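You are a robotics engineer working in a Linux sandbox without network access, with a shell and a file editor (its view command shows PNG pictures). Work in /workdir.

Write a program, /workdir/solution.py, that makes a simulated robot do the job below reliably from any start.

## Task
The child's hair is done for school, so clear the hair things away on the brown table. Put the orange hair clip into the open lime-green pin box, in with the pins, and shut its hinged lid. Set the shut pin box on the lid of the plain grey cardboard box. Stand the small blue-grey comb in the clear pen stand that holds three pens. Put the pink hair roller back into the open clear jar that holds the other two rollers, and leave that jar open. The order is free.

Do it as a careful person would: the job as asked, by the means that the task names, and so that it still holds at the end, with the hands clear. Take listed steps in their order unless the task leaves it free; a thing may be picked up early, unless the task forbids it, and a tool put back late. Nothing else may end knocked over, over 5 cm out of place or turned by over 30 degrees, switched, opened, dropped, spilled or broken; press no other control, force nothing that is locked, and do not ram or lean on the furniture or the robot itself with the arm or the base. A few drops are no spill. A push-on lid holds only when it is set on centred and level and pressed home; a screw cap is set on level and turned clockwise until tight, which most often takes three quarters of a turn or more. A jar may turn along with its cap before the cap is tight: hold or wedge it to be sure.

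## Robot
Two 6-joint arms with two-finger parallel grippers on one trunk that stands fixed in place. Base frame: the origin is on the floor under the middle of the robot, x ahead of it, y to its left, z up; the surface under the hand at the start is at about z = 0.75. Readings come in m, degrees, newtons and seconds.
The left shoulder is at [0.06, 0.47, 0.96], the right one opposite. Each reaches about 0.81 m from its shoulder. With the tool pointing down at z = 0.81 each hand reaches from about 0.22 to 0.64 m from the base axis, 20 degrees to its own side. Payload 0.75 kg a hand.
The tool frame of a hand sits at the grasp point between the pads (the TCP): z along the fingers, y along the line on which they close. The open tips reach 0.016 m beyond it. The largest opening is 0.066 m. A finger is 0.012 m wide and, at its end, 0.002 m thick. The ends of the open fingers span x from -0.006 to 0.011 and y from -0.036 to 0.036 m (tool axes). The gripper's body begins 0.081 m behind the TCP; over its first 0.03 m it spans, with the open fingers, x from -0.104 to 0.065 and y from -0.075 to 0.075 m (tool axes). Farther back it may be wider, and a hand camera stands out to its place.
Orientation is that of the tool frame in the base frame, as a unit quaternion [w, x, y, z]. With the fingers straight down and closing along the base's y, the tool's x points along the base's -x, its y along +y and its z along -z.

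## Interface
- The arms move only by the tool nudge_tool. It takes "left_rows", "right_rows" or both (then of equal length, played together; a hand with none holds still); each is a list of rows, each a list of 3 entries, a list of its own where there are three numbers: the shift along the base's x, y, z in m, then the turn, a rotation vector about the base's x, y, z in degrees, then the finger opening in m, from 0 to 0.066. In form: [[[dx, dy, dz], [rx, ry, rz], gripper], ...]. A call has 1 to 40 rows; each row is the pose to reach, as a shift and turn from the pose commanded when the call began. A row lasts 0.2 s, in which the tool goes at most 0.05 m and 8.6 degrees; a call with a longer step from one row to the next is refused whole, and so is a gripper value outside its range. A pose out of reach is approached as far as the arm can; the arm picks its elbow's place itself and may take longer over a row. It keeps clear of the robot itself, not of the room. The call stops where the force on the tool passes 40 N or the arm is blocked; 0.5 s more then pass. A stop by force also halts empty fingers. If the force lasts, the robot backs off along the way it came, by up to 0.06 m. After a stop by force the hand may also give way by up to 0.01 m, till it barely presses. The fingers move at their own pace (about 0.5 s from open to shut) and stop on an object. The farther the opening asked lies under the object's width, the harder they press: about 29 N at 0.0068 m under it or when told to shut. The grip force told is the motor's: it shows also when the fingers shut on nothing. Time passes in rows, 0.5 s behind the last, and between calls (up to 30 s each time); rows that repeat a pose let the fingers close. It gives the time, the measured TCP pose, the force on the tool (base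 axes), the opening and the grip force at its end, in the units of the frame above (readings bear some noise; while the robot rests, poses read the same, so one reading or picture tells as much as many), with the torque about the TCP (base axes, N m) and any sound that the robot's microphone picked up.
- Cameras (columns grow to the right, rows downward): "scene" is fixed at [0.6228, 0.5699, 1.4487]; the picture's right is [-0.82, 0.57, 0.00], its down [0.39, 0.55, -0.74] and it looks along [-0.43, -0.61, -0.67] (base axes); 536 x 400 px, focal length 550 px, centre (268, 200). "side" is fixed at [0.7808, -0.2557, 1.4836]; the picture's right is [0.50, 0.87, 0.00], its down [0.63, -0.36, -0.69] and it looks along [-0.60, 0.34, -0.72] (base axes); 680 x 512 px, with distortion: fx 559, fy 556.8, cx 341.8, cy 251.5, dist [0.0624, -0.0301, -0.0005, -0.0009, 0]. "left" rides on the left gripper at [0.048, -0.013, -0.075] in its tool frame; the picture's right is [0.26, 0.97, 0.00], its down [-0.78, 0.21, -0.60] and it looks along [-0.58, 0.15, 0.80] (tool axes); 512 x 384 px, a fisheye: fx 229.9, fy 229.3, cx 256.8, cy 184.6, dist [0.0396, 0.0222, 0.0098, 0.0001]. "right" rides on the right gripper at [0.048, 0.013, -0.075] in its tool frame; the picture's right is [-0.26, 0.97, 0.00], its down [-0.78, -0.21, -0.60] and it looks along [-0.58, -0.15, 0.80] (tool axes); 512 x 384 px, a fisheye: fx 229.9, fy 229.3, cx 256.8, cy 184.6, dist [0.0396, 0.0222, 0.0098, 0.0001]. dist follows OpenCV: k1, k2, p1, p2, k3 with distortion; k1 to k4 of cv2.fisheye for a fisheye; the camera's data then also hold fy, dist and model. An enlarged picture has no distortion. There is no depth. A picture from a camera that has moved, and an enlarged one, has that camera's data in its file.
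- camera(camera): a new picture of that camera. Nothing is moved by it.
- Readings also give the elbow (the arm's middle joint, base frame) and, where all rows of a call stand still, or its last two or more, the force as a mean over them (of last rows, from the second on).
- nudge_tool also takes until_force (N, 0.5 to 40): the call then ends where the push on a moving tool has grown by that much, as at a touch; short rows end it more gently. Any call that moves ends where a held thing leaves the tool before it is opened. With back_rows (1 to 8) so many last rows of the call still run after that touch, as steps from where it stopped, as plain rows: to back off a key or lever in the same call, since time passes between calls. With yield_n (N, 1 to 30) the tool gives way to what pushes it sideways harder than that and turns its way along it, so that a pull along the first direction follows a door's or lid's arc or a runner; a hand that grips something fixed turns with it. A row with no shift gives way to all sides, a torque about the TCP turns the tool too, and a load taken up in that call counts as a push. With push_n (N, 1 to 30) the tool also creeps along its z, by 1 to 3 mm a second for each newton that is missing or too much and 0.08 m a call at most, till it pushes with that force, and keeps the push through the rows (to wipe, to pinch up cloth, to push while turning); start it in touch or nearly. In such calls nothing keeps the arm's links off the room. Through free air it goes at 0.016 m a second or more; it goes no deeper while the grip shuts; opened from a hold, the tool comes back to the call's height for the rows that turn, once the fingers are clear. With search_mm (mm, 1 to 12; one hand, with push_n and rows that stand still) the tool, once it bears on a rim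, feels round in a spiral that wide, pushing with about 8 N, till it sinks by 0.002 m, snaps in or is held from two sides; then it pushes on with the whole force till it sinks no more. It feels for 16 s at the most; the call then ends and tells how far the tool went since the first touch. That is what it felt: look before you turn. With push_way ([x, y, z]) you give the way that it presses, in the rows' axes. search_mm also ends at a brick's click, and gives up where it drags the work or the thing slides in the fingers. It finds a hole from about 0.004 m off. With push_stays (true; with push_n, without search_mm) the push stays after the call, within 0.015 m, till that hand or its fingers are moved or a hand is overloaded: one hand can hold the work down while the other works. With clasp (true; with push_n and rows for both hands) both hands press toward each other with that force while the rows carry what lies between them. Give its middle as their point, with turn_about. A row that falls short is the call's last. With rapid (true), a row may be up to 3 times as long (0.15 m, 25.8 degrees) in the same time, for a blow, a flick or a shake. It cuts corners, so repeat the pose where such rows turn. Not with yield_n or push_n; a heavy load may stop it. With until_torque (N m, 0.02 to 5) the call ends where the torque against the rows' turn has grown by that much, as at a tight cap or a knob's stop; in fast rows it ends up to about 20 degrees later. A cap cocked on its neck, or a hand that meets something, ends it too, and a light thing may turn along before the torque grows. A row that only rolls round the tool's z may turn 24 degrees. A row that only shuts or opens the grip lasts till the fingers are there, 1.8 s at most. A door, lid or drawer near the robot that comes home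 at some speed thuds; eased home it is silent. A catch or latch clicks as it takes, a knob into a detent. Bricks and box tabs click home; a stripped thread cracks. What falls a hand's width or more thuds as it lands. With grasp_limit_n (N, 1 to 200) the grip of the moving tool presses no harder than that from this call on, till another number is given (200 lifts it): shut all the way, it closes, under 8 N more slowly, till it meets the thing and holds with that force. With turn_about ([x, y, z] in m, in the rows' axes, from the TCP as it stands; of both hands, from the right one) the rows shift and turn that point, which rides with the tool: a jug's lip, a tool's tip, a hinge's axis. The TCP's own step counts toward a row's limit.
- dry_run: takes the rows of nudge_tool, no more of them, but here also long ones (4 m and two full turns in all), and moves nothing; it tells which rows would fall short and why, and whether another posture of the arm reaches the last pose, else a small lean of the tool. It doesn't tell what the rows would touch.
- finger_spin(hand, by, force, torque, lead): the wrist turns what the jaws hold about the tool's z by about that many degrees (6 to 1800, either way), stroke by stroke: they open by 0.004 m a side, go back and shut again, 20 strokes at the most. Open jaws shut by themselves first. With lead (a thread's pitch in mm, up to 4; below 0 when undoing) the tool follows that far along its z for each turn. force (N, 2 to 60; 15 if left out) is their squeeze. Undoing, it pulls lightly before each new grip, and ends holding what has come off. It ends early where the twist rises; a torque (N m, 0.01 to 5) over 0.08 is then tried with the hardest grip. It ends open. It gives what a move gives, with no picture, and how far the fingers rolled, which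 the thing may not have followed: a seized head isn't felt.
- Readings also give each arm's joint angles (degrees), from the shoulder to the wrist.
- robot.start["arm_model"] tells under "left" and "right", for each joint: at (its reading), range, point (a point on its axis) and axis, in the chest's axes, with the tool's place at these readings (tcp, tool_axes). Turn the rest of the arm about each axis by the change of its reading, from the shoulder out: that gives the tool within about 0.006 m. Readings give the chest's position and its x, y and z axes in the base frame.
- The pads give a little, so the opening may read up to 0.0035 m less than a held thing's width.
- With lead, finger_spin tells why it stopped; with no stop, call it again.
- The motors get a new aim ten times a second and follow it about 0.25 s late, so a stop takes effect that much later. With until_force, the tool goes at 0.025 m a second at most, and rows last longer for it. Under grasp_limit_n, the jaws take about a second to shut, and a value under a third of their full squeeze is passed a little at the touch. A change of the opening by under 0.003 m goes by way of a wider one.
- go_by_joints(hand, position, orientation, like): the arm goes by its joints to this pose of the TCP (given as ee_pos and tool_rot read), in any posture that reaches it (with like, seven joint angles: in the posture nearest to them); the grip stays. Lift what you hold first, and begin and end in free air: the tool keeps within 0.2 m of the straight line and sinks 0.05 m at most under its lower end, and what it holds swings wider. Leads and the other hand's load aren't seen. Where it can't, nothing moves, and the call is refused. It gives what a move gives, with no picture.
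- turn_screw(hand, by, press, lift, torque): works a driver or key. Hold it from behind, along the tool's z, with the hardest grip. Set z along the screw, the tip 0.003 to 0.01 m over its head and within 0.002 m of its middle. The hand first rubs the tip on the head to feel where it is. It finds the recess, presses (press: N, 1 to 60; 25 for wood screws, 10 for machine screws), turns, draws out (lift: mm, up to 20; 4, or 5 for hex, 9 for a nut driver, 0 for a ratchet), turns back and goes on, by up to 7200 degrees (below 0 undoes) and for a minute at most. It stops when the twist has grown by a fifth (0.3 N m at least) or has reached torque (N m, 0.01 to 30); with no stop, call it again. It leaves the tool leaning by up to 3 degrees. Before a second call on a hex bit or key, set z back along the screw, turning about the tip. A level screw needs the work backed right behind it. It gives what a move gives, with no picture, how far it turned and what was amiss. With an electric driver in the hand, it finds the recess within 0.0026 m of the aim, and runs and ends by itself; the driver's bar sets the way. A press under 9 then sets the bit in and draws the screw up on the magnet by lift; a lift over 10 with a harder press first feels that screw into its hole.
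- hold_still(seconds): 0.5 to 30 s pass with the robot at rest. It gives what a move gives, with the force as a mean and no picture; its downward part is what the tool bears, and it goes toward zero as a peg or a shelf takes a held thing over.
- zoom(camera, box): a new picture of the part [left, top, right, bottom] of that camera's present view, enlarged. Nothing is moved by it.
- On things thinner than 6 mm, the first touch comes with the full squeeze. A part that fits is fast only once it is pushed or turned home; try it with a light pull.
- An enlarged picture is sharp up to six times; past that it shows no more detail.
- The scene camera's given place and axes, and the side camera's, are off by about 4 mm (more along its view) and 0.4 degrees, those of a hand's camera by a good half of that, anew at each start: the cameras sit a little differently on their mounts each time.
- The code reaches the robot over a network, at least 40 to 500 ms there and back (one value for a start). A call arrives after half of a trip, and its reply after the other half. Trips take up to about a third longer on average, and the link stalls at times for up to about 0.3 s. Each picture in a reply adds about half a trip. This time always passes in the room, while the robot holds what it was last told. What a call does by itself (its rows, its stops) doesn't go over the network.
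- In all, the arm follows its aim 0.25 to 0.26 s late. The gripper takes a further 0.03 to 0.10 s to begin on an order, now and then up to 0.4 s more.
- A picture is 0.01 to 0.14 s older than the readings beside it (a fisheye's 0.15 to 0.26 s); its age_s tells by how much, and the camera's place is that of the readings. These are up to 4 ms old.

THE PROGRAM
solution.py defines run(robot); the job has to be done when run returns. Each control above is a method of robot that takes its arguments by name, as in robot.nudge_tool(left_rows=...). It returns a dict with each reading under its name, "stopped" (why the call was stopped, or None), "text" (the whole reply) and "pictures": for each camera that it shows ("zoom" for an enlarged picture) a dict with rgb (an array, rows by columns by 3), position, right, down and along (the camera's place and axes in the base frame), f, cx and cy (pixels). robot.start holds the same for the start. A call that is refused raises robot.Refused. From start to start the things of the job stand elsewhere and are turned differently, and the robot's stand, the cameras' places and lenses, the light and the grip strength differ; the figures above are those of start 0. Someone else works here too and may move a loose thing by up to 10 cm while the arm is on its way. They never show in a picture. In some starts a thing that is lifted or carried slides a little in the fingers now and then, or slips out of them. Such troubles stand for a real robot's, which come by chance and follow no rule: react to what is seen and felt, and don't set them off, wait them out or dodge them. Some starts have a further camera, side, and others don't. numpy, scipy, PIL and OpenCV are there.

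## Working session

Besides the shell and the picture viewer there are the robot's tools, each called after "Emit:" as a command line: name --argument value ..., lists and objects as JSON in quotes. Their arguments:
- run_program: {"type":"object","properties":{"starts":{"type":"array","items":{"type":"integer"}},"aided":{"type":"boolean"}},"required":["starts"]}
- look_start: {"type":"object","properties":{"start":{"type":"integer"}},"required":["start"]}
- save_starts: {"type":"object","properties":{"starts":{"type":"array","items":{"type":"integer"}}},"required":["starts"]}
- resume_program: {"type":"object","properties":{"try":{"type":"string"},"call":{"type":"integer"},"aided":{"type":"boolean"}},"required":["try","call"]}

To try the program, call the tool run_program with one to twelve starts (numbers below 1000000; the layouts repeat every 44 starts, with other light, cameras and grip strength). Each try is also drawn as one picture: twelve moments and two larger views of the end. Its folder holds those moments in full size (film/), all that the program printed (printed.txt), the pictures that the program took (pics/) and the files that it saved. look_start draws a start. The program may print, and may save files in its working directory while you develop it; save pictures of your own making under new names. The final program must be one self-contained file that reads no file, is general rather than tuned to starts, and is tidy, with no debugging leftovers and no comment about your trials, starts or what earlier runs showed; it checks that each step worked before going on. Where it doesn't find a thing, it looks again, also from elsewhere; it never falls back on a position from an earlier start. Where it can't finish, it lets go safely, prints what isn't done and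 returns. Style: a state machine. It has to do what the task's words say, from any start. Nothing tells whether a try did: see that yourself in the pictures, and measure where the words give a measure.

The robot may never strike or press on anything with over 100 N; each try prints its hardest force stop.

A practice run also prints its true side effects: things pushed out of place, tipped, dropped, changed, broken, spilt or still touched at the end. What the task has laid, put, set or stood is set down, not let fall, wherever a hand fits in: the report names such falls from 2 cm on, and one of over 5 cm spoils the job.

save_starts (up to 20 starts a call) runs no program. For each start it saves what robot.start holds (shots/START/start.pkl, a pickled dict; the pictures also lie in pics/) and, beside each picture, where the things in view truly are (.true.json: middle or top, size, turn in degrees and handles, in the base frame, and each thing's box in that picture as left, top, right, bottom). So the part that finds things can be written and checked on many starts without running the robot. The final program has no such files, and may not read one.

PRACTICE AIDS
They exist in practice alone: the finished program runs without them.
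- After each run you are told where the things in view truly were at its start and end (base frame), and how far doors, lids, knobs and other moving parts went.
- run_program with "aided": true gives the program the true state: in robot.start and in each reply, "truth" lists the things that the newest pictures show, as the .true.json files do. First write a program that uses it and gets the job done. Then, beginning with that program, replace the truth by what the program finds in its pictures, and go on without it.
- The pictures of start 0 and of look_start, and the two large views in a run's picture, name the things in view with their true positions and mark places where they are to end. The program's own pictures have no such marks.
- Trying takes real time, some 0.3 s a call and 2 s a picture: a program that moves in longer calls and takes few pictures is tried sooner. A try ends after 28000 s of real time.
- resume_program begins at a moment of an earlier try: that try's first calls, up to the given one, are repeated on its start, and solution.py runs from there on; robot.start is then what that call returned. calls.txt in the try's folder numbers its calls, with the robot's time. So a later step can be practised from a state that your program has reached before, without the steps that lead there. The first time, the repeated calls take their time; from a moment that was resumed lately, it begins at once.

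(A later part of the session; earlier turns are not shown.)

```bash
cd /workdir; cat src/30_arm.py src/40_things.py
```

```text
# ---------------------------------------------------------------- arms

# A hand's frame has the tool's axes and its origin midway between the fingertips.
TIPS = Pose([0.003, 0, 0.016])
FULLY_OPEN, SQUEEZE = 0.066, 20

# A finger by distance from its tip: half its width, and its inner and outer face beyond half the opening.
FINGER = np.array([[0.0, 0.0052, 0.0, 0.0023], [0.01, 0.0083, 0.0007, 0.007], [0.03, 0.0145, 0.002, 0.0165],
                   [0.05, 0.0205, 0.003, 0.025], [0.062, 0.026, 0.003, 0.027], [0.1, 0.026, 0.003, 0.027]])
TIP_OUTLINE = np.array([[0.0109, 0.0166, -0.03], [0.0052, 0.0023, 0], [0.0052, 0, 0], [-0.0045, 0, 0],
                        [-0.0147, 0.0027, -0.03]])


class Arm:
    """One arm: its kinematics, what its joints' friction does, and how far its readings are off."""

    def __init__(self, robot, name):
        self.robot, self.name = robot, name
        model = robot.start["arm_model"][name]
        point = np.array(model["point"])
        self.shoulder = point[1] + robot.start["chest position"]
        upper = point[3] - point[1]
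        self.lengths = norm(upper), norm(point[5] - point[3]), norm(np.array(model["tcp"]) - point[5])
        self.crook = np.arctan2(norm(upper[:2]), upper[2]) - model["at"][1] * RAD
        low, high = np.array(model["range"])[[0, 1, 3, 4, 5, 6]].T
        self.low = np.maximum(low + 4, [-180, -180, 26, -180, 12, -180]) * RAD
        self.high = (high - [4, 2.5, 25, 4, 4, 4]) * RAD
        self.clicked = False
        self.read(robot.start)
        self.asked = min(self.opening, FULLY_OPEN)
        self.mount = (self.reading @ TIPS).inv() @ View(robot.start["pictures"][name]).pose

        # Friction: a joint's aim leads it the way it last moved, and must cross a dead band to turn it round.
        self.band = np.array([0.14, 1.05, 0.5, 0.15, 0.25, 0.15]) * RAD
        self._assume_rest(np.array([0, 0.6, 0, 0, 0, 0]))

        # Joint offsets (6), the map's frame against the base (6), the camera's mount (6), sag (2).
        self.errors = np.zeros(20)
        self.error_cov = np.diag(np.r_[[3 * RAD] * 6, [0.006] * 3, [0.4 * RAD] * 3,
                                       [0.0025] * 3, [0.25 * RAD] * 3, [1.5 * RAD] * 2] ** 2)
        tcp = self._slopes(lambda e: self.true_pose(self.q, e))[:3] * (np.arange(20) < 6)
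        self.errors, self.error_cov = kalman(self.errors, self.error_cov, tcp, np.zeros(3), 0.006 ** 2 * np.eye(3))

    def read(self, reply):
        w, x, y, z = reply[self.name + "_tool_rot"]
        self.reading = Pose(reply[self.name + "_ee_pos"], Rotation.from_quat([x, y, z, w]).as_matrix())
        self.q = self.inverse(self.reading)
        self.opening = reply[self.name + "_opening"]
        self.clicked = self.clicked or "click" in reply.get("text", "")

    # Kinematics of the TCP, in the robot's own frame.

    def _links(self, q):
        swing = turn(2, q[..., 0])
        upper, fore = swing @ turn(1, q[..., 1] + self.crook), swing @ turn(1, q[..., 1] + q[..., 2])
        return upper, fore, fore @ turn(2, q[..., 3]) @ turn(1, q[..., 4]) @ turn(2, q[..., 5])

    def forward(self, q):
        links = self._links(q)
        return Pose(self.shoulder + sum(n * M[..., 2] for n, M in zip(self.lengths, links)), links[2])

    def skeleton(self, q):
        """Shoulder, elbow, wrist and TCP."""
        steps = [n * M[..., 2] for n, M in zip(self.lengths, self._links(q))]
        return self.shoulder + np.cumsum(np.stack([0 * steps[0]] + steps, -2), -2)

    def inverse(self, pose):
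        a, b, c = self.lengths
        wrist = pose.p - c * pose.R[..., 2] - self.shoulder
        bend = np.arccos(np.clip((norm(wrist) ** 2 - a * a - b * b) / (2 * a * b), -1, 1))
        lean = np.arctan2(norm(wrist[..., :2]), wrist[..., 2]) - np.arctan2(b * np.sin(bend), a + b * np.cos(bend))
        swing = np.arctan2(wrist[..., 1], wrist[..., 0])
        W = (turn(2, swing) @ turn(1, lean + bend)).swapaxes(-1, -2) @ pose.R
        return np.stack([swing, lean - self.crook, bend + self.crook, np.arctan2(W[..., 1, 2], W[..., 0, 2]),
                         np.arccos(np.clip(W[..., 2, 2], -1, 1)), np.arctan2(W[..., 2, 1], -W[..., 2, 0])], -1)

    def slack(self, q):
        """How far the joints are from their limits, a straight elbow and a straight wrist; below 0 is out."""
        return np.minimum(q - self.low, self.high - q).min(-1)

    # The hand's true pose, in the map's frame.

    def _load(self, q):
        """Gravity's pull on each joint, about 1 in a middling posture."""
        upper, fore = np.sin(q[..., 1] + self.crook), np.sin(q[..., 1] + q[..., 2])
        return np.stack(np.broadcast_arrays(0, upper + 0.6 * fore, fore, 0, 0, 0), -1)

    def _offsets(self, q, errors):
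        return errors[:6] + (self._load(q) - 1) * np.r_[0, errors[18:], 0, 0, 0]

    @staticmethod
    def _map_frame(errors):
        middle = Pose([0.45, 0, TABLE])
        return middle.nudged(errors[6:12]) @ middle.inv()

    def true_pose(self, q, errors=None):
        errors = self.errors if errors is None else errors
        return self._map_frame(errors) @ self.forward(q + self._offsets(q, errors)) @ TIPS

    def joints_for(self, pose):
        q = self.inverse(self._map_frame(self.errors).inv() @ pose @ TIPS.inv())
        return q - self._offsets(q, self.errors)

    def raised(self, q, heights):
        """Joint positions with the hand higher by each of the heights, as nearly as the joints allow."""
        path = self.joints_for(self.true_pose(q).shifted(heights[:, None] * UP))
        path = np.where(np.abs(path - q).max(0) < 1.2, path, q)
        return np.clip(path, np.minimum(self.low, q), np.maximum(self.high, q))

    @property
    def pose(self):
        return self.true_pose(self.q)

    def lens_pose(self, errors=None):
        """The camera's pose in the hand's frame."""
        return self.mount.nudged((self.errors if errors is None else errors)[12:18])

    def _camera(self, errors):
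        return self.true_pose(self.q, errors) @ self.lens_pose(errors)

    def _slopes(self, pose_of):
        here = pose_of(self.errors)
        return np.array([here.step_to(pose_of(self.errors + e)) for e in 1e-5 * np.eye(20)]).T / 1e-5

    def hide_in(self, view):
        """Marks what this arm covers in a fixed camera's picture."""
        joints, cube = self.skeleton(self.q), grid(*[[-1, 1]] * 3)
        for a, b in zip(joints[:2], joints[1:]):
            view.hide(np.vstack([a + 0.05 * cube, b + 0.05 * cube]))
        view.hide(self.pose.apply(np.vstack([cube * [0.085, 0.075, 0.05] + [-0.03, 0, -0.15],
                                             cube * [0.015, 0.045, 0.005], cube * 0.04 + [0, 0, -0.22]])))

    def hide_fingers(self, view):
        """Marks what the fingers and their rail cover in this hand's own picture."""
        own = view.at(self.lens_pose())
        back, half, inner, outer = np.array([np.interp(np.arange(0, 0.1, 0.005), FINGER[:, 0], c) for c in FINGER.T])
        for side in (-1, 1):
            own.hide(np.vstack([np.stack([s * (x + 0.0004), side * (self.opening / 2 + y), 0.0004 - back], -1)
                                for s in (-1, 1) for x, y in ((half, inner), (0.003 + 0.55 * half, outer))]))
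        rows, columns = np.indices(view.hidden.shape)
        view.hidden[(rows > 0.8 * len(rows)) | (np.hypot(columns - view.c[0], rows - view.c[1]) > 1.1 * view.f[0])] = 1

    def find_fingertips(self, views):
        """Learns how the camera sits on its mount from the outline of the fully open fingers."""
        red, _, blue = np.mean([v.rgb for v in views], 0, dtype=np.float32).transpose(2, 0, 1)
        backdrop = blur(np.minimum(red + 1.5 * np.abs(red - blue), 190), 0.7)
        own, shift = views[0].at(self.lens_pose()), np.zeros(3)
        for span, count in ((0.007, 19), (0.001, 7), (0.0003, 7)):
            shifts = shift + grid(*[np.linspace(-span, span, count)] * 3)
            contrast = 0
            for side, (start, points) in itertools.product((1, -1), ((0, 16), (2, 6), (3, 16))):
                ends = (TIP_OUTLINE[start:start + 2] + [0, FULLY_OPEN / 2, 0]) * [1, side, 1]
                px = np.float32(own.project(np.linspace(*ends, points + 2)[1:-1] - shifts[:, None]))
                out = np.float32(side * unit(px[:, -1:] - px[:, :1])[..., ::-1] * [-1, 1])
                outside, inside = (cv2.remap(backdrop, px + s * out, None, cv2.INTER_LINEAR) for s in (1, -1))
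                contrast = contrast + (outside - inside).sum(1)
            shift = shifts[contrast.argmax()]
        H = self._slopes(lambda e: self.lens_pose(e).inv())[:3]
        self.errors, self.error_cov = kalman(self.errors, self.error_cov, H, -shift @ own.pose.R,
                                             0.0004 ** 2 * np.eye(3))

    def locate(self, view, table):
        """Finds the true pose of this hand's picture on the map and learns the arm's errors from it."""
        self.reading = view.pose @ (TIPS @ self.mount).inv()
        self.q = self.inverse(self.reading)
        self.hide_fingers(view)
        H, before = self._slopes(self._camera), self.errors
        found = table.locate(view.at(self._camera(before)), H @ self.error_cov @ H.T)
        if found:
            noise = found[1] + np.diag([0.0002 ** 2] * 3 + [(0.06 * RAD) ** 2] * 3)
            for _ in range(2):
                H = self._slopes(self._camera)
                miss = self._camera(self.errors).step_to(found[0]) + H @ (self.errors - before)
                self.errors, cov = kalman(before, self.error_cov, H, miss, noise)
            self.error_cov = cov
        view.pose = self._camera(self.errors)
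        return found is not None

    # Moving.

    def _without_droop(self, q):
        return q - self._load(q) * np.array([0, 1.2, 0.4, 0, 0, 0]) * RAD

    def _assume_rest(self, way):
        self.way, self.lead = way, way * self.band
        self.aim = self.forward(self._without_droop(self.q) + self.lead)

    def _send(self, aims, **options):
        """Plays the joints' aims as rows, in as many calls as that takes; gives why it stopped, if it did."""
        poses = self.forward(np.array(aims))
        index = 0
        while index < len(poses):
            rows, last = [], np.zeros(6)
            while index < len(poses) and len(rows) < 36 and norm(last[3:]) < 110 * RAD:
                step = self.aim.step_to(poses[index])
                parts = int(max(norm(step[:3] - last[:3]) / 0.048, norm(step[3:] - last[3:]) / (8.2 * RAD))) + 1
                rows += list(np.linspace(last, step, parts + 1)[1:])
                last, index = step, index + 1
            rows = [[r[:3].tolist(), (r[3:] / RAD).tolist(), self.asked] for r in rows]
            reply = self.robot.nudge_tool(**{self.name + "_rows": rows}, **options)
            self.read(reply)
            self.aim = poses[index - 1]
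            if reply["stopped"]:
                return reply["stopped"]
        return None

    def follow(self, path, touching=False):
        """Runs through joint positions, with the aims leading by as much as friction holds the joints back."""
        start = self.q
        way, last, aims = self.way, start, []
        for q in path:
            moves = np.abs(q - last) > 0.05 * RAD
            way, last = np.where(moves, np.sign(q - last), way), np.where(moves, q, last)
            aims.append(self._without_droop(q) + self.lead + (way - self.way) * self.band)
        stopped = self._send(aims)
        travel = np.abs(self.q - start)
        self.error_cov[range(6), range(6)] += (0.12 * RAD) ** 2 * np.minimum(travel / (15 * RAD), 3)
        self.error_cov[range(6, 9), range(6, 9)] += 0.0004 ** 2 * min(travel.max() / (15 * RAD), 3)
        if stopped:
            self._assume_rest(np.zeros(6))
            raise Trouble(f"the {self.name} arm stopped: {stopped}")
        self.way, self.lead = way, aims[-1] - self._without_droop(path[-1] if touching else self.q)

    def line_to(self, goal, speed=0.012):
        """The joint positions along a straight line; speed is in metres a row."""
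        step = self.pose.step_to(goal)
        count = int(max(norm(step[:3]) / speed, norm(step[3:]) / (5 * RAD))) + 1
        return self.joints_for(self.pose.nudged(np.linspace(0, 1, count + 1)[1:, None] * step))

    def move(self, goal, speed=0.012, within=None, touching=False):
        """Goes straight to the goal; with within, corrects until it is that near, height counting half."""
        path = self.line_to(goal, speed)
        if self.slack(path).min() < min(-2 * RAD, self.slack(self.q) - RAD):
            raise Trouble(f"the {self.name} arm can't reach along that line")
        self.follow(path, touching)
        for _ in range(4 if within else 0):
            if norm((goal.p - self.pose.p) * [1, 1, 0.5]) < within:
                break
            self.follow(self.line_to(goal, 0.002))

    def grip(self, opening):
        """Sets the fingers and waits for them; gives the opening that they reach."""
        self.asked = float(np.clip(opening, 0, FULLY_OPEN))
        rows = [[[0, 0, 0], [0, 0, 0], self.asked]] * 3
        self.read(self.robot.nudge_tool(**{self.name + "_rows": rows}, grasp_limit_n=SQUEEZE))
        return self.opening
# ---------------------------------------------------------------- the things: their shapes and how they look

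def outline(length, width, radius, z):
    """A level rounded rectangle, centred, its length along x."""
    angles = (np.arange(4)[:, None] + np.linspace(0, 1, 5)).ravel() * np.pi / 2
    corners = np.repeat([[1, 1], [-1, 1], [-1, -1], [1, -1]], 5, 0) * [length / 2 - radius, width / 2 - radius]
    return np.c_[corners + radius * np.c_[np.cos(angles), np.sin(angles)], np.full(20, z)]


def circle(radius, z):
    return outline(2 * radius, 2 * radius, radius, z)


def prism(length, width, radius, low, high):
    return np.vstack([outline(length, width, radius, z) for z in (low, high)])


def walls(solid, spacing=0.004):
    """Points on a prism's walls, closest together under its top."""
    loops = [np.vstack([loop, loop[:1]]) for loop in np.split(solid, 2)]
    run = np.r_[0, np.cumsum(norm(np.diff(loops[1], axis=0)) + 1e-9)]
    low, high = (np.stack([np.interp(np.arange(0, run[-1], spacing), run, c) for c in loop.T], -1) for loop in loops)
    shares = np.linspace(0, 1, 2 + int(norm(high[0] - low[0]) / 0.014))[:, None, None] ** 1.3
    return (high + shares * (low - high)).reshape(-1, 3)


def block(solid, spacing=0.004):
    """Points on a prism's walls and top."""
    top = solid[20:]
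    inner = [walls(np.tile(top.mean(0) + (top - top.mean(0)) * k, (2, 1)), 2 * spacing) for k in (0.7, 0.35)]
    return np.unique(np.vstack([walls(solid, spacing), *inner]), axis=0)


def greenness(view):
    r, g, b = view.relative().transpose(2, 0, 1)
    return np.clip(np.minimum(g - b, 2.5 * (g - r) + 0.3) - 0.12, 0, None)


def orangeness(view):
    r, g, b = view.relative().transpose(2, 0, 1)
    return 2 * np.clip(np.minimum(r - g, 1.5 * (g - b)) - 0.06, 0, None)


def blueness(view):
    light, rg, gb = view.cue(View.tones)
    return 5 * np.clip(np.minimum(-gb, -1.5 * rg), -0.1, 0.5) - np.clip(light - 0.3, 0, 1)


def pinkness(view):
    light, rg, gb = view.cue(View.tones)
    return 0.5 * light + 4 * np.clip(np.minimum(-gb, rg + 0.25), -0.1, 0.25)


def paleness(view):
    light, rg, _ = view.cue(View.tones)
    return light + 2 * np.clip(-rg, 0, 0.3)


def brightness(view):
    return view.cue(View.tones)[0]


def haze(view):
    light, rg, _ = view.cue(View.tones)
    return light + 8 * np.clip(-rg, -0.1, 0.25)


class Shape:
    """A thing's model, with its origin under its middle.

    The cue is high on the thing and low around it. Solids are convex and known by their silhouettes; rims are
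    level loops, with the sign of the cue's step from outside to inside. The body is points on its surface.
    It looks the same after a turn by 1 / turns of a circle; 0 stands for a round thing.
    """

    def __init__(self, cue, solids=(), rims=(), body=None, turns=2, lid=None):
        self.cue, self.solids, self.rims, self.turns, self.lid = cue, list(solids), list(rims), turns, lid
        self.points = walls(solids[0]) if body is None else body
        self.girth = np.ptp(self.points[:, :2], axis=0).min() / 2

    def _lid(self, angle, points):
        return Pose(HINGE, turn(0, -angle)).apply(points)

    def parts(self, angle):
        return self.solids + ([] if self.lid is None else [self._lid(angle, self.lid)]) + [r for r, _ in self.rims]

    def body(self, angle=0.0):
        return self.points if self.lid is None else np.vstack([self.points, self._lid(angle, LID_BODY)])


HINGE = np.array([0, 0.030, 0.02])
BOX_HEIGHT, BOX_FLOOR, SHUT_HEIGHT = 0.02, 0.004, 0.0267
BOX = prism(0.0625, 0.0557, 0.0078, 0, BOX_HEIGHT)
LID = prism(0.064, 0.057, 0.0078, 0.001, 0.0067) - [0, 0.0306, 0]
LID_BODY = np.vstack([block(LID), grid(np.linspace(-0.01, 0.01, 6), [-0.061], [-0.006, -0.002, 0.002])])
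CLIP_JAW = np.array([[x, side * y, z] for side in (1, -1)
                     for x, y, z in ((-0.0245, 0.0066, 0.012), (0, 0.0066, 0.0075), (0.025, 0.0055, 0.0025))])
COMB_LENGTH, COMB_WIDTH, COMB_THICKNESS = 0.0977, 0.0288, 0.003
GREY_BOX_HEIGHT = 0.063
ROLLER_RADIUS, ROLLER_HEIGHT = 0.011, 0.06
ROLLER = prism(0.022, 0.022, ROLLER_RADIUS, 0, ROLLER_HEIGHT)
RING = [(circle(0.0114, ROLLER_HEIGHT), 1), (circle(0.008, ROLLER_HEIGHT), -1)]
JAR_HEIGHT, JAR_FLOOR = 0.089, 0.004
STAND_SIDE, STAND_HEIGHT, STAND_FLOOR = 0.0687, 0.077, 0.003
DIVIDERS = [prism(0.002, 0.064, 0, STAND_FLOOR, 0.07) + [0.003, 0, 0],
            prism(0.035, 0.002, 0, STAND_FLOOR, 0.07) + [-0.0145, 0.0155, 0]]

# The red, the orange and the lilac pen: how well a colour fits, and from what height up it has that colour.
PEN_LENGTH, PEN_RADIUS = 0.133, 0.0042
PEN_COLOURS = ((lambda rg, gb: 2 * np.minimum(rg - 0.3, 1 - 4 * gb), 0.088),
               (lambda rg, gb: 5 * np.minimum(rg + 0.05, gb), 0.088),
               (lambda rg, gb: 14 * np.min([-gb - 0.05, rg - gb + 0.04, 0.1 - rg], 0), 0.0))

SHAPES = {
    "pin box": Shape(greenness, [BOX], turns=1, lid=LID,
                     body=np.vstack([walls(BOX), walls(prism(0.0575, 0.051, 0.0055, 0.01, BOX_HEIGHT), 0.003)])),
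    "clip": Shape(orangeness, [np.vstack([outline(0.05, 0.0115, 0.0005, 0), CLIP_JAW])], turns=1,
                  body=walls(prism(0.05, 0.012, 0.0005, 0, 0.008), 0.003)),
    "comb": Shape(blueness, [prism(COMB_LENGTH, COMB_WIDTH, 0.001, 0, COMB_THICKNESS)]),
    "grey box": Shape(paleness, rims=[(outline(0.092, 0.072, 0.001, GREY_BOX_HEIGHT), 1)],
                      body=block(prism(0.092, 0.072, 0.001, 0, GREY_BOX_HEIGHT), 0.008)),
    "roller": Shape(pinkness, [ROLLER], turns=0, body=walls(ROLLER, 0.003)),
    "lying roller": Shape(pinkness, rims=[(outline(ROLLER_HEIGHT, 0.024, 0.001, ROLLER_RADIUS), 1)], body=ROLLER),
    "ring": Shape(brightness, rims=RING, turns=0, body=walls(ROLLER, 0.003)),
    "jar": Shape(haze, [np.vstack([circle(0.0335, 0), circle(0.0325, 0.088)])], turns=0,
                 body=np.vstack([walls(prism(0.067, 0.067, 0.0335, 0, JAR_HEIGHT), 0.008),
                                 walls(prism(0.061, 0.061, 0.0305, 0.08, JAR_HEIGHT), 0.003)])),
    "stand": Shape(haze, [prism(STAND_SIDE, STAND_SIDE, 0.003, 0, STAND_HEIGHT)], turns=4,
                   body=np.vstack([walls(prism(STAND_SIDE, STAND_SIDE, 0.003, 0, STAND_HEIGHT), 0.008),
                                   walls(prism(0.0637, 0.0637, 0.001, 0.075, STAND_HEIGHT), 0.003)])),
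    "dividers": Shape(haze, DIVIDERS, turns=1, body=np.vstack([walls(d, 0.003) for d in DIVIDERS])),
}
```

```bash
cd /workdir; cat src/50_sight.py src/70_scene.py
```

```text
# ---------------------------------------------------------------- finding things in pictures

Sighting = namedtuple("Sighting", "pose angle quality")


def on_table(shift, twist):
    """The ways, one a row, in which a standing thing's pose may be off."""
    return np.array([[shift, 0, 0, 0, 0, 0], [0, shift, 0, 0, 0, 0], [0, 0, 0, 0, 0, twist]])


def edge_probes(view, shape, parts):
    """Points along the edges that the view shows: two corners each, the share between them, and a sign."""
    probes, first = [], 0
    signs = [1] * (len(parts) - len(shape.rims)) + [sign for _, sign in shape.rims]
    pixels = [np.float32(view.project(part)) for part in parts]
    rings = [cv2.convexHull(px, returnPoints=False).ravel() for px in pixels]
    for index, (part, px, ring, sign) in enumerate(zip(parts, pixels, rings, signs)):
        ends = np.roll(ring, -1)
        run = np.r_[0, np.cumsum(norm(px[ends] - px[ring]) + 1e-3)]
        count = max(int(norm(np.ptp(part, axis=0)) / 0.0013), 32)
        at = np.interp((np.arange(count) + 0.5) / count * run[-1], run, np.arange(len(run)))
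        a, b, share = ring[at.astype(int)], ends[at.astype(int)], at % 1
        free = np.ones(count, bool)
        if shape.lid is not None:
            other = pixels[1 - index][rings[1 - index]]
            free[1:] = [cv2.pointPolygonTest(other, p.tolist(), True) < -1
                        for p in (px[a] + share[:, None] * (px[b] - px[a]))[1:]]
        probes.append(np.c_[first + a, first + b, share, np.full(count, sign)][free])
        first += len(part)
    a, b, share, sign = np.vstack(probes).T
    return a.astype(int), b.astype(int), share[:, None], sign[:, None]


def edge_profiles(view, shape, parts, moved, reach, width):
    """How edge-like the picture is across each probe, and how far each of the moved models shifts the probe."""
    a, b, share, sign = edge_probes(view, shape, parts)
    corners = np.vstack(parts)
    along = unit(corners[b] - corners[a])
    points = corners[a] + share * (corners[b] - corners[a])
    px = view.project(points)
    tangent = unit(view.project(points + 1e-4 * along) - px)
    normal = tangent[:, ::-1] * [1, -1]
    scale = view.f[0] / np.median(norm(points - view.pose.p))
    span, sigma = int(2 * reach * scale) + 12, max(2 * width * scale, 1.2)
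    across = px[:, None] + normal[:, None] * np.arange(-span, span + 1)[:, None] / 2
    lines = [np.float32(np.clip(across + k * tangent[:, None], -1e4, 1e4)) for k in (-1.3, 0, 1.3)]
    values = np.mean([cv2.remap(view.cue(shape.cue), line, None, cv2.INTER_LINEAR) for line in lines], 0)
    shown = cv2.remap(view.cue(View.shown), lines[1], None, cv2.INTER_NEAREST)
    step = -np.gradient(gaussian_filter1d(values, sigma, axis=1), axis=1) * 2.5 * sigma * sign
    shown = minimum_filter1d(shown, 2 * int(sigma) + 3, axis=1)
    response = np.where(step > 0, 1, 0.3) * step / (np.abs(step) + 0.4) * shown
    shifts = ((view.project(moved[:, a] + share * (moved[:, b] - moved[:, a])) - px) * normal).sum(-1) * 2
    return response, shown[:, span], shifts, min(scale / 1500, 1)


def fit(views, shape, pose, modes, angle=0.0, sweep=0.0):
    """The pose near the given one, within about two of each mode, at which the model's edges meet the pictures'."""
    random = np.random.default_rng(0)
    count, at = len(modes) + 1, np.zeros(len(modes) + 1)

    def placed(x):
        return [pose.nudged(x[:-1] @ modes).apply(part) for part in shape.parts(angle + x[-1] * sweep)]

    quality, scale = 0.0, 1.0
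    while True:
        parts = placed(at)
        moved = np.array([np.vstack(placed(at + 0.01 * e)) for e in np.eye(count)])
        reach = 100 * scale * norm(norm(moved - np.vstack(parts)).T).max()
        looks = [edge_profiles(v, shape, parts, moved, 2.5 * reach, 0.15 * reach) for v in views]
        seen = max(sum(weight * shown.sum() for _, shown, _, weight in looks),
                   0.5 * sum(weight * len(shown) for _, shown, _, weight in looks))

        def rate(steps):
            total = 0
            for response, _, shifts, weight in looks:
                rows, columns = response.shape
                index = np.clip(100 * np.float32(steps) @ np.float32(shifts) + columns / 2, 0, columns - 1)
                total = total + weight * response[np.arange(rows), index.astype(np.int32)].sum(1)
            return total / seen - 0.002 * ((at + steps) ** 2).sum(1)

        steps = np.vstack([np.zeros(count), random.uniform(-2, 2, (250 * count, count)) * scale])
        for keep, spread in ((12, 0.3), (6, 0.12), (3, 0.05)):
            steps = steps[np.argsort(-rate(steps))[:keep]]
            steps = np.vstack([steps, np.repeat(steps, 300 // keep, 0) + random.normal(size=(300, count)) * spread * scale])
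        rating = rate(steps)
        at, quality = at + steps[np.argsort(-rating)[:8]].mean(0), rating.max()
        if reach < 0.002:
            return Sighting(pose.nudged(at[:-1] @ modes), angle + at[-1] * sweep, quality)
        scale *= 0.3


def candidates(views, shape, count, near, span, z=TABLE):
    """The likeliest standing poses of a thing, from matching its outlines to the pictures laid on their levels."""
    cell = 0.001 if shape.rims is RING else 0.002
    xs, ys = (np.arange(a, b, cell) for a, b in zip(near[:2] - span - 0.012, near[:2] + span + 0.012))
    loops = shape.rims + [(solid[:20] * [1, 1, 0] + level * UP, 1) for solid in shape.solids
                          for level in {0, round(solid[20:, 2].mean(), 3)}]
    layers = []
    for loop, _ in loops:
        points = grid(xs, ys, [z + loop[0, 2]]).reshape(len(xs), len(ys), 3)
        slopes, seen = 0, 0.5
        for view in views:
            shown = cv2.erode(view.sample(view.cue(View.shown), points), np.ones((5, 5)))
            step = np.array(np.gradient(blur(view.sample(view.cue(shape.cue), points), 0.8))) * 3
            slopes, seen = slopes + shown * step / (np.hypot(*step) + 0.4), seen + shown
        layers.append(np.float32(slopes / np.sqrt(seen * np.maximum(seen, 0.5 + 0.6 * len(views)))))
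    half = int(max(norm(loop[:, :2]).max() for loop, _ in loops) / cell) + 4
    yaws = np.arange(0, 2 * np.pi / max(shape.turns, 2), 7.5 * RAD) if shape.turns else [0.0]
    scores = np.zeros((len(yaws), len(xs), len(ys)), np.float32)
    for score, yaw in zip(scores, yaws):
        for layer, (loop, sign) in zip(layers, loops):
            corners = ((loop @ turn(2, yaw).T)[:, 1::-1] / cell + half) * 16
            inside = cv2.fillConvexPoly(np.zeros((2 * half + 1,) * 2, np.uint8), np.int32(corners), 255, cv2.LINE_8, 4)
            kernels = np.float32(np.gradient(blur(np.float32(inside), 0.8)))
            kernels *= sign / np.hypot(*kernels).sum() / len(loops)
            score += sum(cv2.filter2D(g, -1, k, borderType=cv2.BORDER_CONSTANT) for g, k in zip(layer, kernels))
    best, found = scores.max(0), []
    for _ in range(count):
        i, j = np.unravel_index(best.argmax(), best.shape)
        found.append(Sighting(standing(xs[i], ys[j], yaws[scores[:, i, j].argmax()], z), 0.0, float(best[i, j])))
        cv2.circle(best, (int(j), int(i)), max(int(0.012 / cell), half // 2), -1, -1)
    return found


def strength(views, cue, points):
    """How strongly the views that show each point agree on the cue there."""
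    shown = np.array([view.sample(view.cue(View.shown), points[None])[0] for view in views])
    values = np.array([view.sample(view.cue(cue), points[None])[0] for view in views])
    return (np.clip(values, 0, 0.5) * shown).sum(0) / np.maximum(shown.sum(0), min(len(views), 2))


def find_pens(views, stand):
    """The pens in the stand, as pairs of ends in its frame: thin leaning lines that end in a cap of their colour."""
    cell, half = 0.0015, 50
    across, levels = cell * np.arange(-half, half + 1), np.linspace(0.03, 0.108, 14)
    steps = np.round(4.8 * turn(2, np.arange(8) * np.pi / 8)[:, :2, 0]).astype(int)
    votes = np.zeros((len(levels), len(across), len(across), len(PEN_COLOURS)), np.float32)
    for layer, level in zip(votes, levels):
        points, seen = stand.apply(grid(across, across, [level])).reshape(len(across), -1, 3), 0.2
        for view in views:
            light, rg, gb = (blur(view.sample(c, points), 0.8) for c in view.cue(View.tones))
            colour = np.dstack([light, 3 * rg, 3 * gb])
            ridge = np.sqrt(np.max([((colour - np.roll(colour, s, (0, 1))) * (colour - np.roll(colour, -s, (0, 1))))
                                    .sum(-1).clip(0) for s in steps], 0))
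            like = np.dstack([ridge / (ridge + 0.3) * (np.clip(likeness(rg, gb), 0, 1) if level > start else 1)
                              for likeness, start in PEN_COLOURS])
            weight = view.sample(view.cue(View.shown), points) * min(view.f[0] / norm(view.pose.p - stand.p) / 1000, 1)
            layer += weight[..., None] * np.log(0.1 + like)
            seen = seen + weight[..., None]
        layer[:] = blur(np.exp((layer - 0.4) / seen), 0.8) * (3 if level > 0.088 else 1)
    ends = grid(*[np.arange(-0.029, 0.03, 0.003)] * 2, *[np.arange(-0.06, 0.061, 0.002)] * 2)
    tops = np.array([STAND_FLOOR, STAND_HEIGHT, *levels])
    lines = ends[:, :2] + (tops[:, None, None] - STAND_FLOOR) / (levels[-1] - STAND_FLOOR) * (ends[:, 2:] - ends[:, :2])
    lines = lines[:, np.abs(lines[1]).max(-1) < STAND_SIDE / 2 - 0.003]
    i, j = np.round(lines[2:] / cell + half).astype(int).transpose(2, 0, 1)
    pens = []
    for score in votes[np.arange(len(levels))[:, None], i, j].mean(0).T:
        foot, top = np.c_[lines[:, score > 0.97 * score.max()].mean(1), tops][[0, -1]]
        pens.append((foot, foot + PEN_LENGTH * unit(top - foot)))
    return pens


# ---------------------------------------------------------------- what is known of the table

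# The least quality at which a fit counts as the thing, in the order in which things are looked for.
CONVINCING = {"pin box": 0.25, "grey box": 0.25, "jar": 0.2, "stand": 0.2, "comb": 0.28, "clip": 0.15, "roller": 0.22}
ON_ITS_SIDE = Pose([0, 0, ROLLER_RADIUS], turn(1, np.pi / 2)) @ Pose([0, 0, -ROLLER_HEIGHT / 2])
PEN_CAPS = grid(*[np.arange(-0.05, 0.05, 0.003)] * 2, np.arange(0.09, 0.125, 0.008))
NOTHING = Sighting(Pose(), 0.0, 0.0)


def best_of(sightings):
    return max(sightings, key=lambda seen: seen.quality, default=NOTHING)


def rings_in(views, jar):
    """The rollers that stand in the jar."""
    rough = candidates(views, SHAPES["ring"], 5, jar.p, 0.025, TABLE + JAR_FLOOR)
    fine = [fit(views, SHAPES["ring"], seen.pose, on_table(0.001, 0)) for seen in rough]
    rings = []
    for seen in sorted(fine, key=lambda seen: -seen.quality):
        if (seen.quality > 0.18 and norm(seen.pose.p - jar.p) < 0.025
                and all(norm(seen.pose.p - ring.p) > 0.018 for ring in rings)):
            rings.append(seen.pose)
    return rings


class Scene:
    """The job's things with what they hold, and the heights of everything else."""

    def __init__(self):
        self.table = TableMap()
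        self.things, self.contents = {}, {}
        self.clutter = ROBOT_PLATE

    def pose(self, name):
        if name not in self.things:
            raise Trouble(f"the {name} has not been found")
        return self.things[name].pose

    def body(self, name):
        points = SHAPES[name].body(self.things[name].angle)
        return self.pose(name).apply(np.vstack([points, self.contents.get(name, points[:0])]))

    def points(self, *but):
        return np.vstack([self.clutter] + [self.body(name) for name in self.things if name not in but])

    def _vacant(self, name, pose):
        return all(norm((pose.p - seen.pose.p)[:2]) > 0.8 * (SHAPES[name].girth + SHAPES[other].girth)
                   for other, seen in self.things.items() if other != name)

    def _guesses(self, name, views, near, span, lying=False):
        """Rough sightings of a thing, in each way that it may be turned."""
        form = name if name != "roller" else "lying roller" if lying else "ring"
        quarters = {"pin box": range(4), "clip": (0, 2)}.get(name, [0])
        angles = np.array([0, 35, 70, 100]) * RAD if name == "pin box" else [0.0]
        rough = [seen for seen in candidates(views, SHAPES[form], 6, near, span) if self._vacant(name, seen.pose)]
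        return [Sighting(seen.pose @ standing(0, 0, quarter * np.pi / 2, 0) @ (ON_ITS_SIDE if lying else Pose()), angle, 0)
                for seen in rough[:4] if seen.quality > 0.6 * rough[0].quality for quarter in quarters for angle in angles]

    @staticmethod
    def refit(name, views, seen, spread=1.0):
        shape = SHAPES["ring" if name == "roller" and upright(seen.pose) else name]
        twist = 0 if shape.turns == 0 and upright(seen.pose) else 4 * RAD
        return fit(views, shape, seen.pose, on_table(0.003, twist) * spread, seen.angle, 6 * RAD * spread)

    def find(self, name, views):
        """Looks for a thing anywhere within reach; tells whether it is there."""
        self.things.pop(name, None)
        for lying in (False, True)[:1 + (name == "roller")]:
            guesses = self._guesses(name, views, np.array([0.42, 0.04]), np.array([0.25, 0.44]), lying)
            found = [self.refit(name, views, guess, 1.5) for guess in guesses]
            if name == "jar":
                found = [seen for seen in found if rings_in(views, seen.pose)]
            if name == "stand":
                found = [seen for seen in found if strength(views, orangeness, seen.pose.apply(PEN_CAPS)).max() > 0.1]
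            if best_of(found).quality > CONVINCING[name]:
                self.things[name] = best_of(found)
                return True
        return False

    def follow(self, name, views):
        """Finds a thing again at or near its last place; tells whether it is there."""
        last = self.things[name]
        here = self.refit(name, views, last)
        away = [guess for guess in self._guesses(name, views, last.pose.p, 0.12, not upright(last.pose))
                if norm((guess.pose.p - here.pose.p)[:2]) > 0.005 or here.quality < 1.3 * CONVINCING[name]]
        there = best_of(self.refit(name, views, guess, 1.5) for guess in away)
        seen = there if there.quality > 1.15 * here.quality else here
        if seen.quality < CONVINCING[name] * (0.7 if seen is here else 1):
            return False
        step = 2 * np.pi / (SHAPES[name].turns or 360)
        back = step * np.round(wrap(last.pose.yaw - seen.pose.yaw) / step) if upright(seen.pose) else 0
        self.things[name] = seen._replace(pose=seen.pose @ standing(0, 0, back, 0))
        return True

    def study_jar(self, views):
        """Notes where the rollers in the jar stand; gives their number."""
        jar = self.pose("jar")
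        rings = rings_in(views, jar)
        if len(rings) >= 2:
            self.contents["jar"] = np.vstack([(jar.inv() @ ring).apply(SHAPES["roller"].body()) for ring in rings])
        return len(rings)

    def study_stand(self, views):
        """Notes which way round the stand's dividers are and how its pens lean."""
        turned = [self.pose("stand") @ standing(0, 0, quarter * np.pi / 2, 0) for quarter in range(4)]
        stand = max(turned, key=lambda pose: fit(views, SHAPES["dividers"], pose, on_table(0.0006, 0.3 * RAD)).quality)
        pens = [np.linspace(foot, top, 30)[:, None] + circle(PEN_RADIUS, 0)[::3] for foot, top in find_pens(views, stand)]
        self.things["stand"] = self.things["stand"]._replace(pose=stand)
        self.contents["stand"] = np.vstack([SHAPES["dividers"].body(), np.reshape(pens, (-1, 3))])

    def stow(self, name, holder):
        """Counts a thing among its holder's contents from now on."""
        points = self.pose(holder).inv().apply(self.body(name))
        self.contents[holder] = np.vstack([points, self.contents.get(holder, points[:0])])
        del self.things[name]

    def map_clutter(self, views):
        """Whatever no picture sees bare wood through is taken as filled, from the table up."""
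        xs, ys, zs = np.arange(0.18, 0.82, 0.004), np.arange(-0.44, 0.56, 0.004), np.arange(0.002, 0.14, 0.005)
        voxels = grid(xs, ys, TABLE + zs).reshape(len(xs), -1, 3)
        free = sum(view.sample(cv2.erode(np.float32(view.bare()), np.ones((2, 2))), voxels) > 0.98 for view in views)
        heights = 0.005 * np.cumprod(free.reshape(len(xs), len(ys), -1) == 0, 2).sum(2)
        cells = grid(xs, ys)
        known = cKDTree(np.vstack([[0, 0, 0]] + [self.body(name) for name in self.things])[:, :2]).query(cells)[0] < 0.014
        known = binary_fill_holes(known.reshape(heights.shape))
        heights *= ~known & self.table.covers(cells, 0.02).reshape(heights.shape)
        heights = heights[:len(xs) // 2 * 2, :len(ys) // 2 * 2].reshape(len(xs) // 2, 2, -1, 2).max((1, 3)).ravel()
        tops = np.c_[grid(xs[1::2] - 0.002, ys[1::2] - 0.002), heights]
        columns = np.vstack([tops - depth * UP for depth in np.arange(0, 0.14, 0.04)])
        self.clutter = np.vstack([ROBOT_PLATE, columns[columns[:, 2] > 0.001] + TABLE * UP])

    def free_spots(self, name):
        """Poses on the bare table with room for the thing, and a cost for each that falls with the room."""
        spots = grid(np.arange(0.22, 0.6, 0.02), np.arange(-0.3, 0.4, 0.02))
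        radius = norm(SHAPES[name].points[:, :2]).max()
        gaps = cKDTree(self.points(name)[:, :2]).query(spots)[0] - radius
        good = (gaps > 0.012) & self.table.covers(spots, radius + 0.035)
        index, yaw = grid(np.flatnonzero(good), np.arange(12) * np.pi / 6).T
        return standing(*spots[index.astype(int)].T, yaw), 3 * np.clip(1 - gaps[index.astype(int)] / 0.07, 0, 1) ** 2
```

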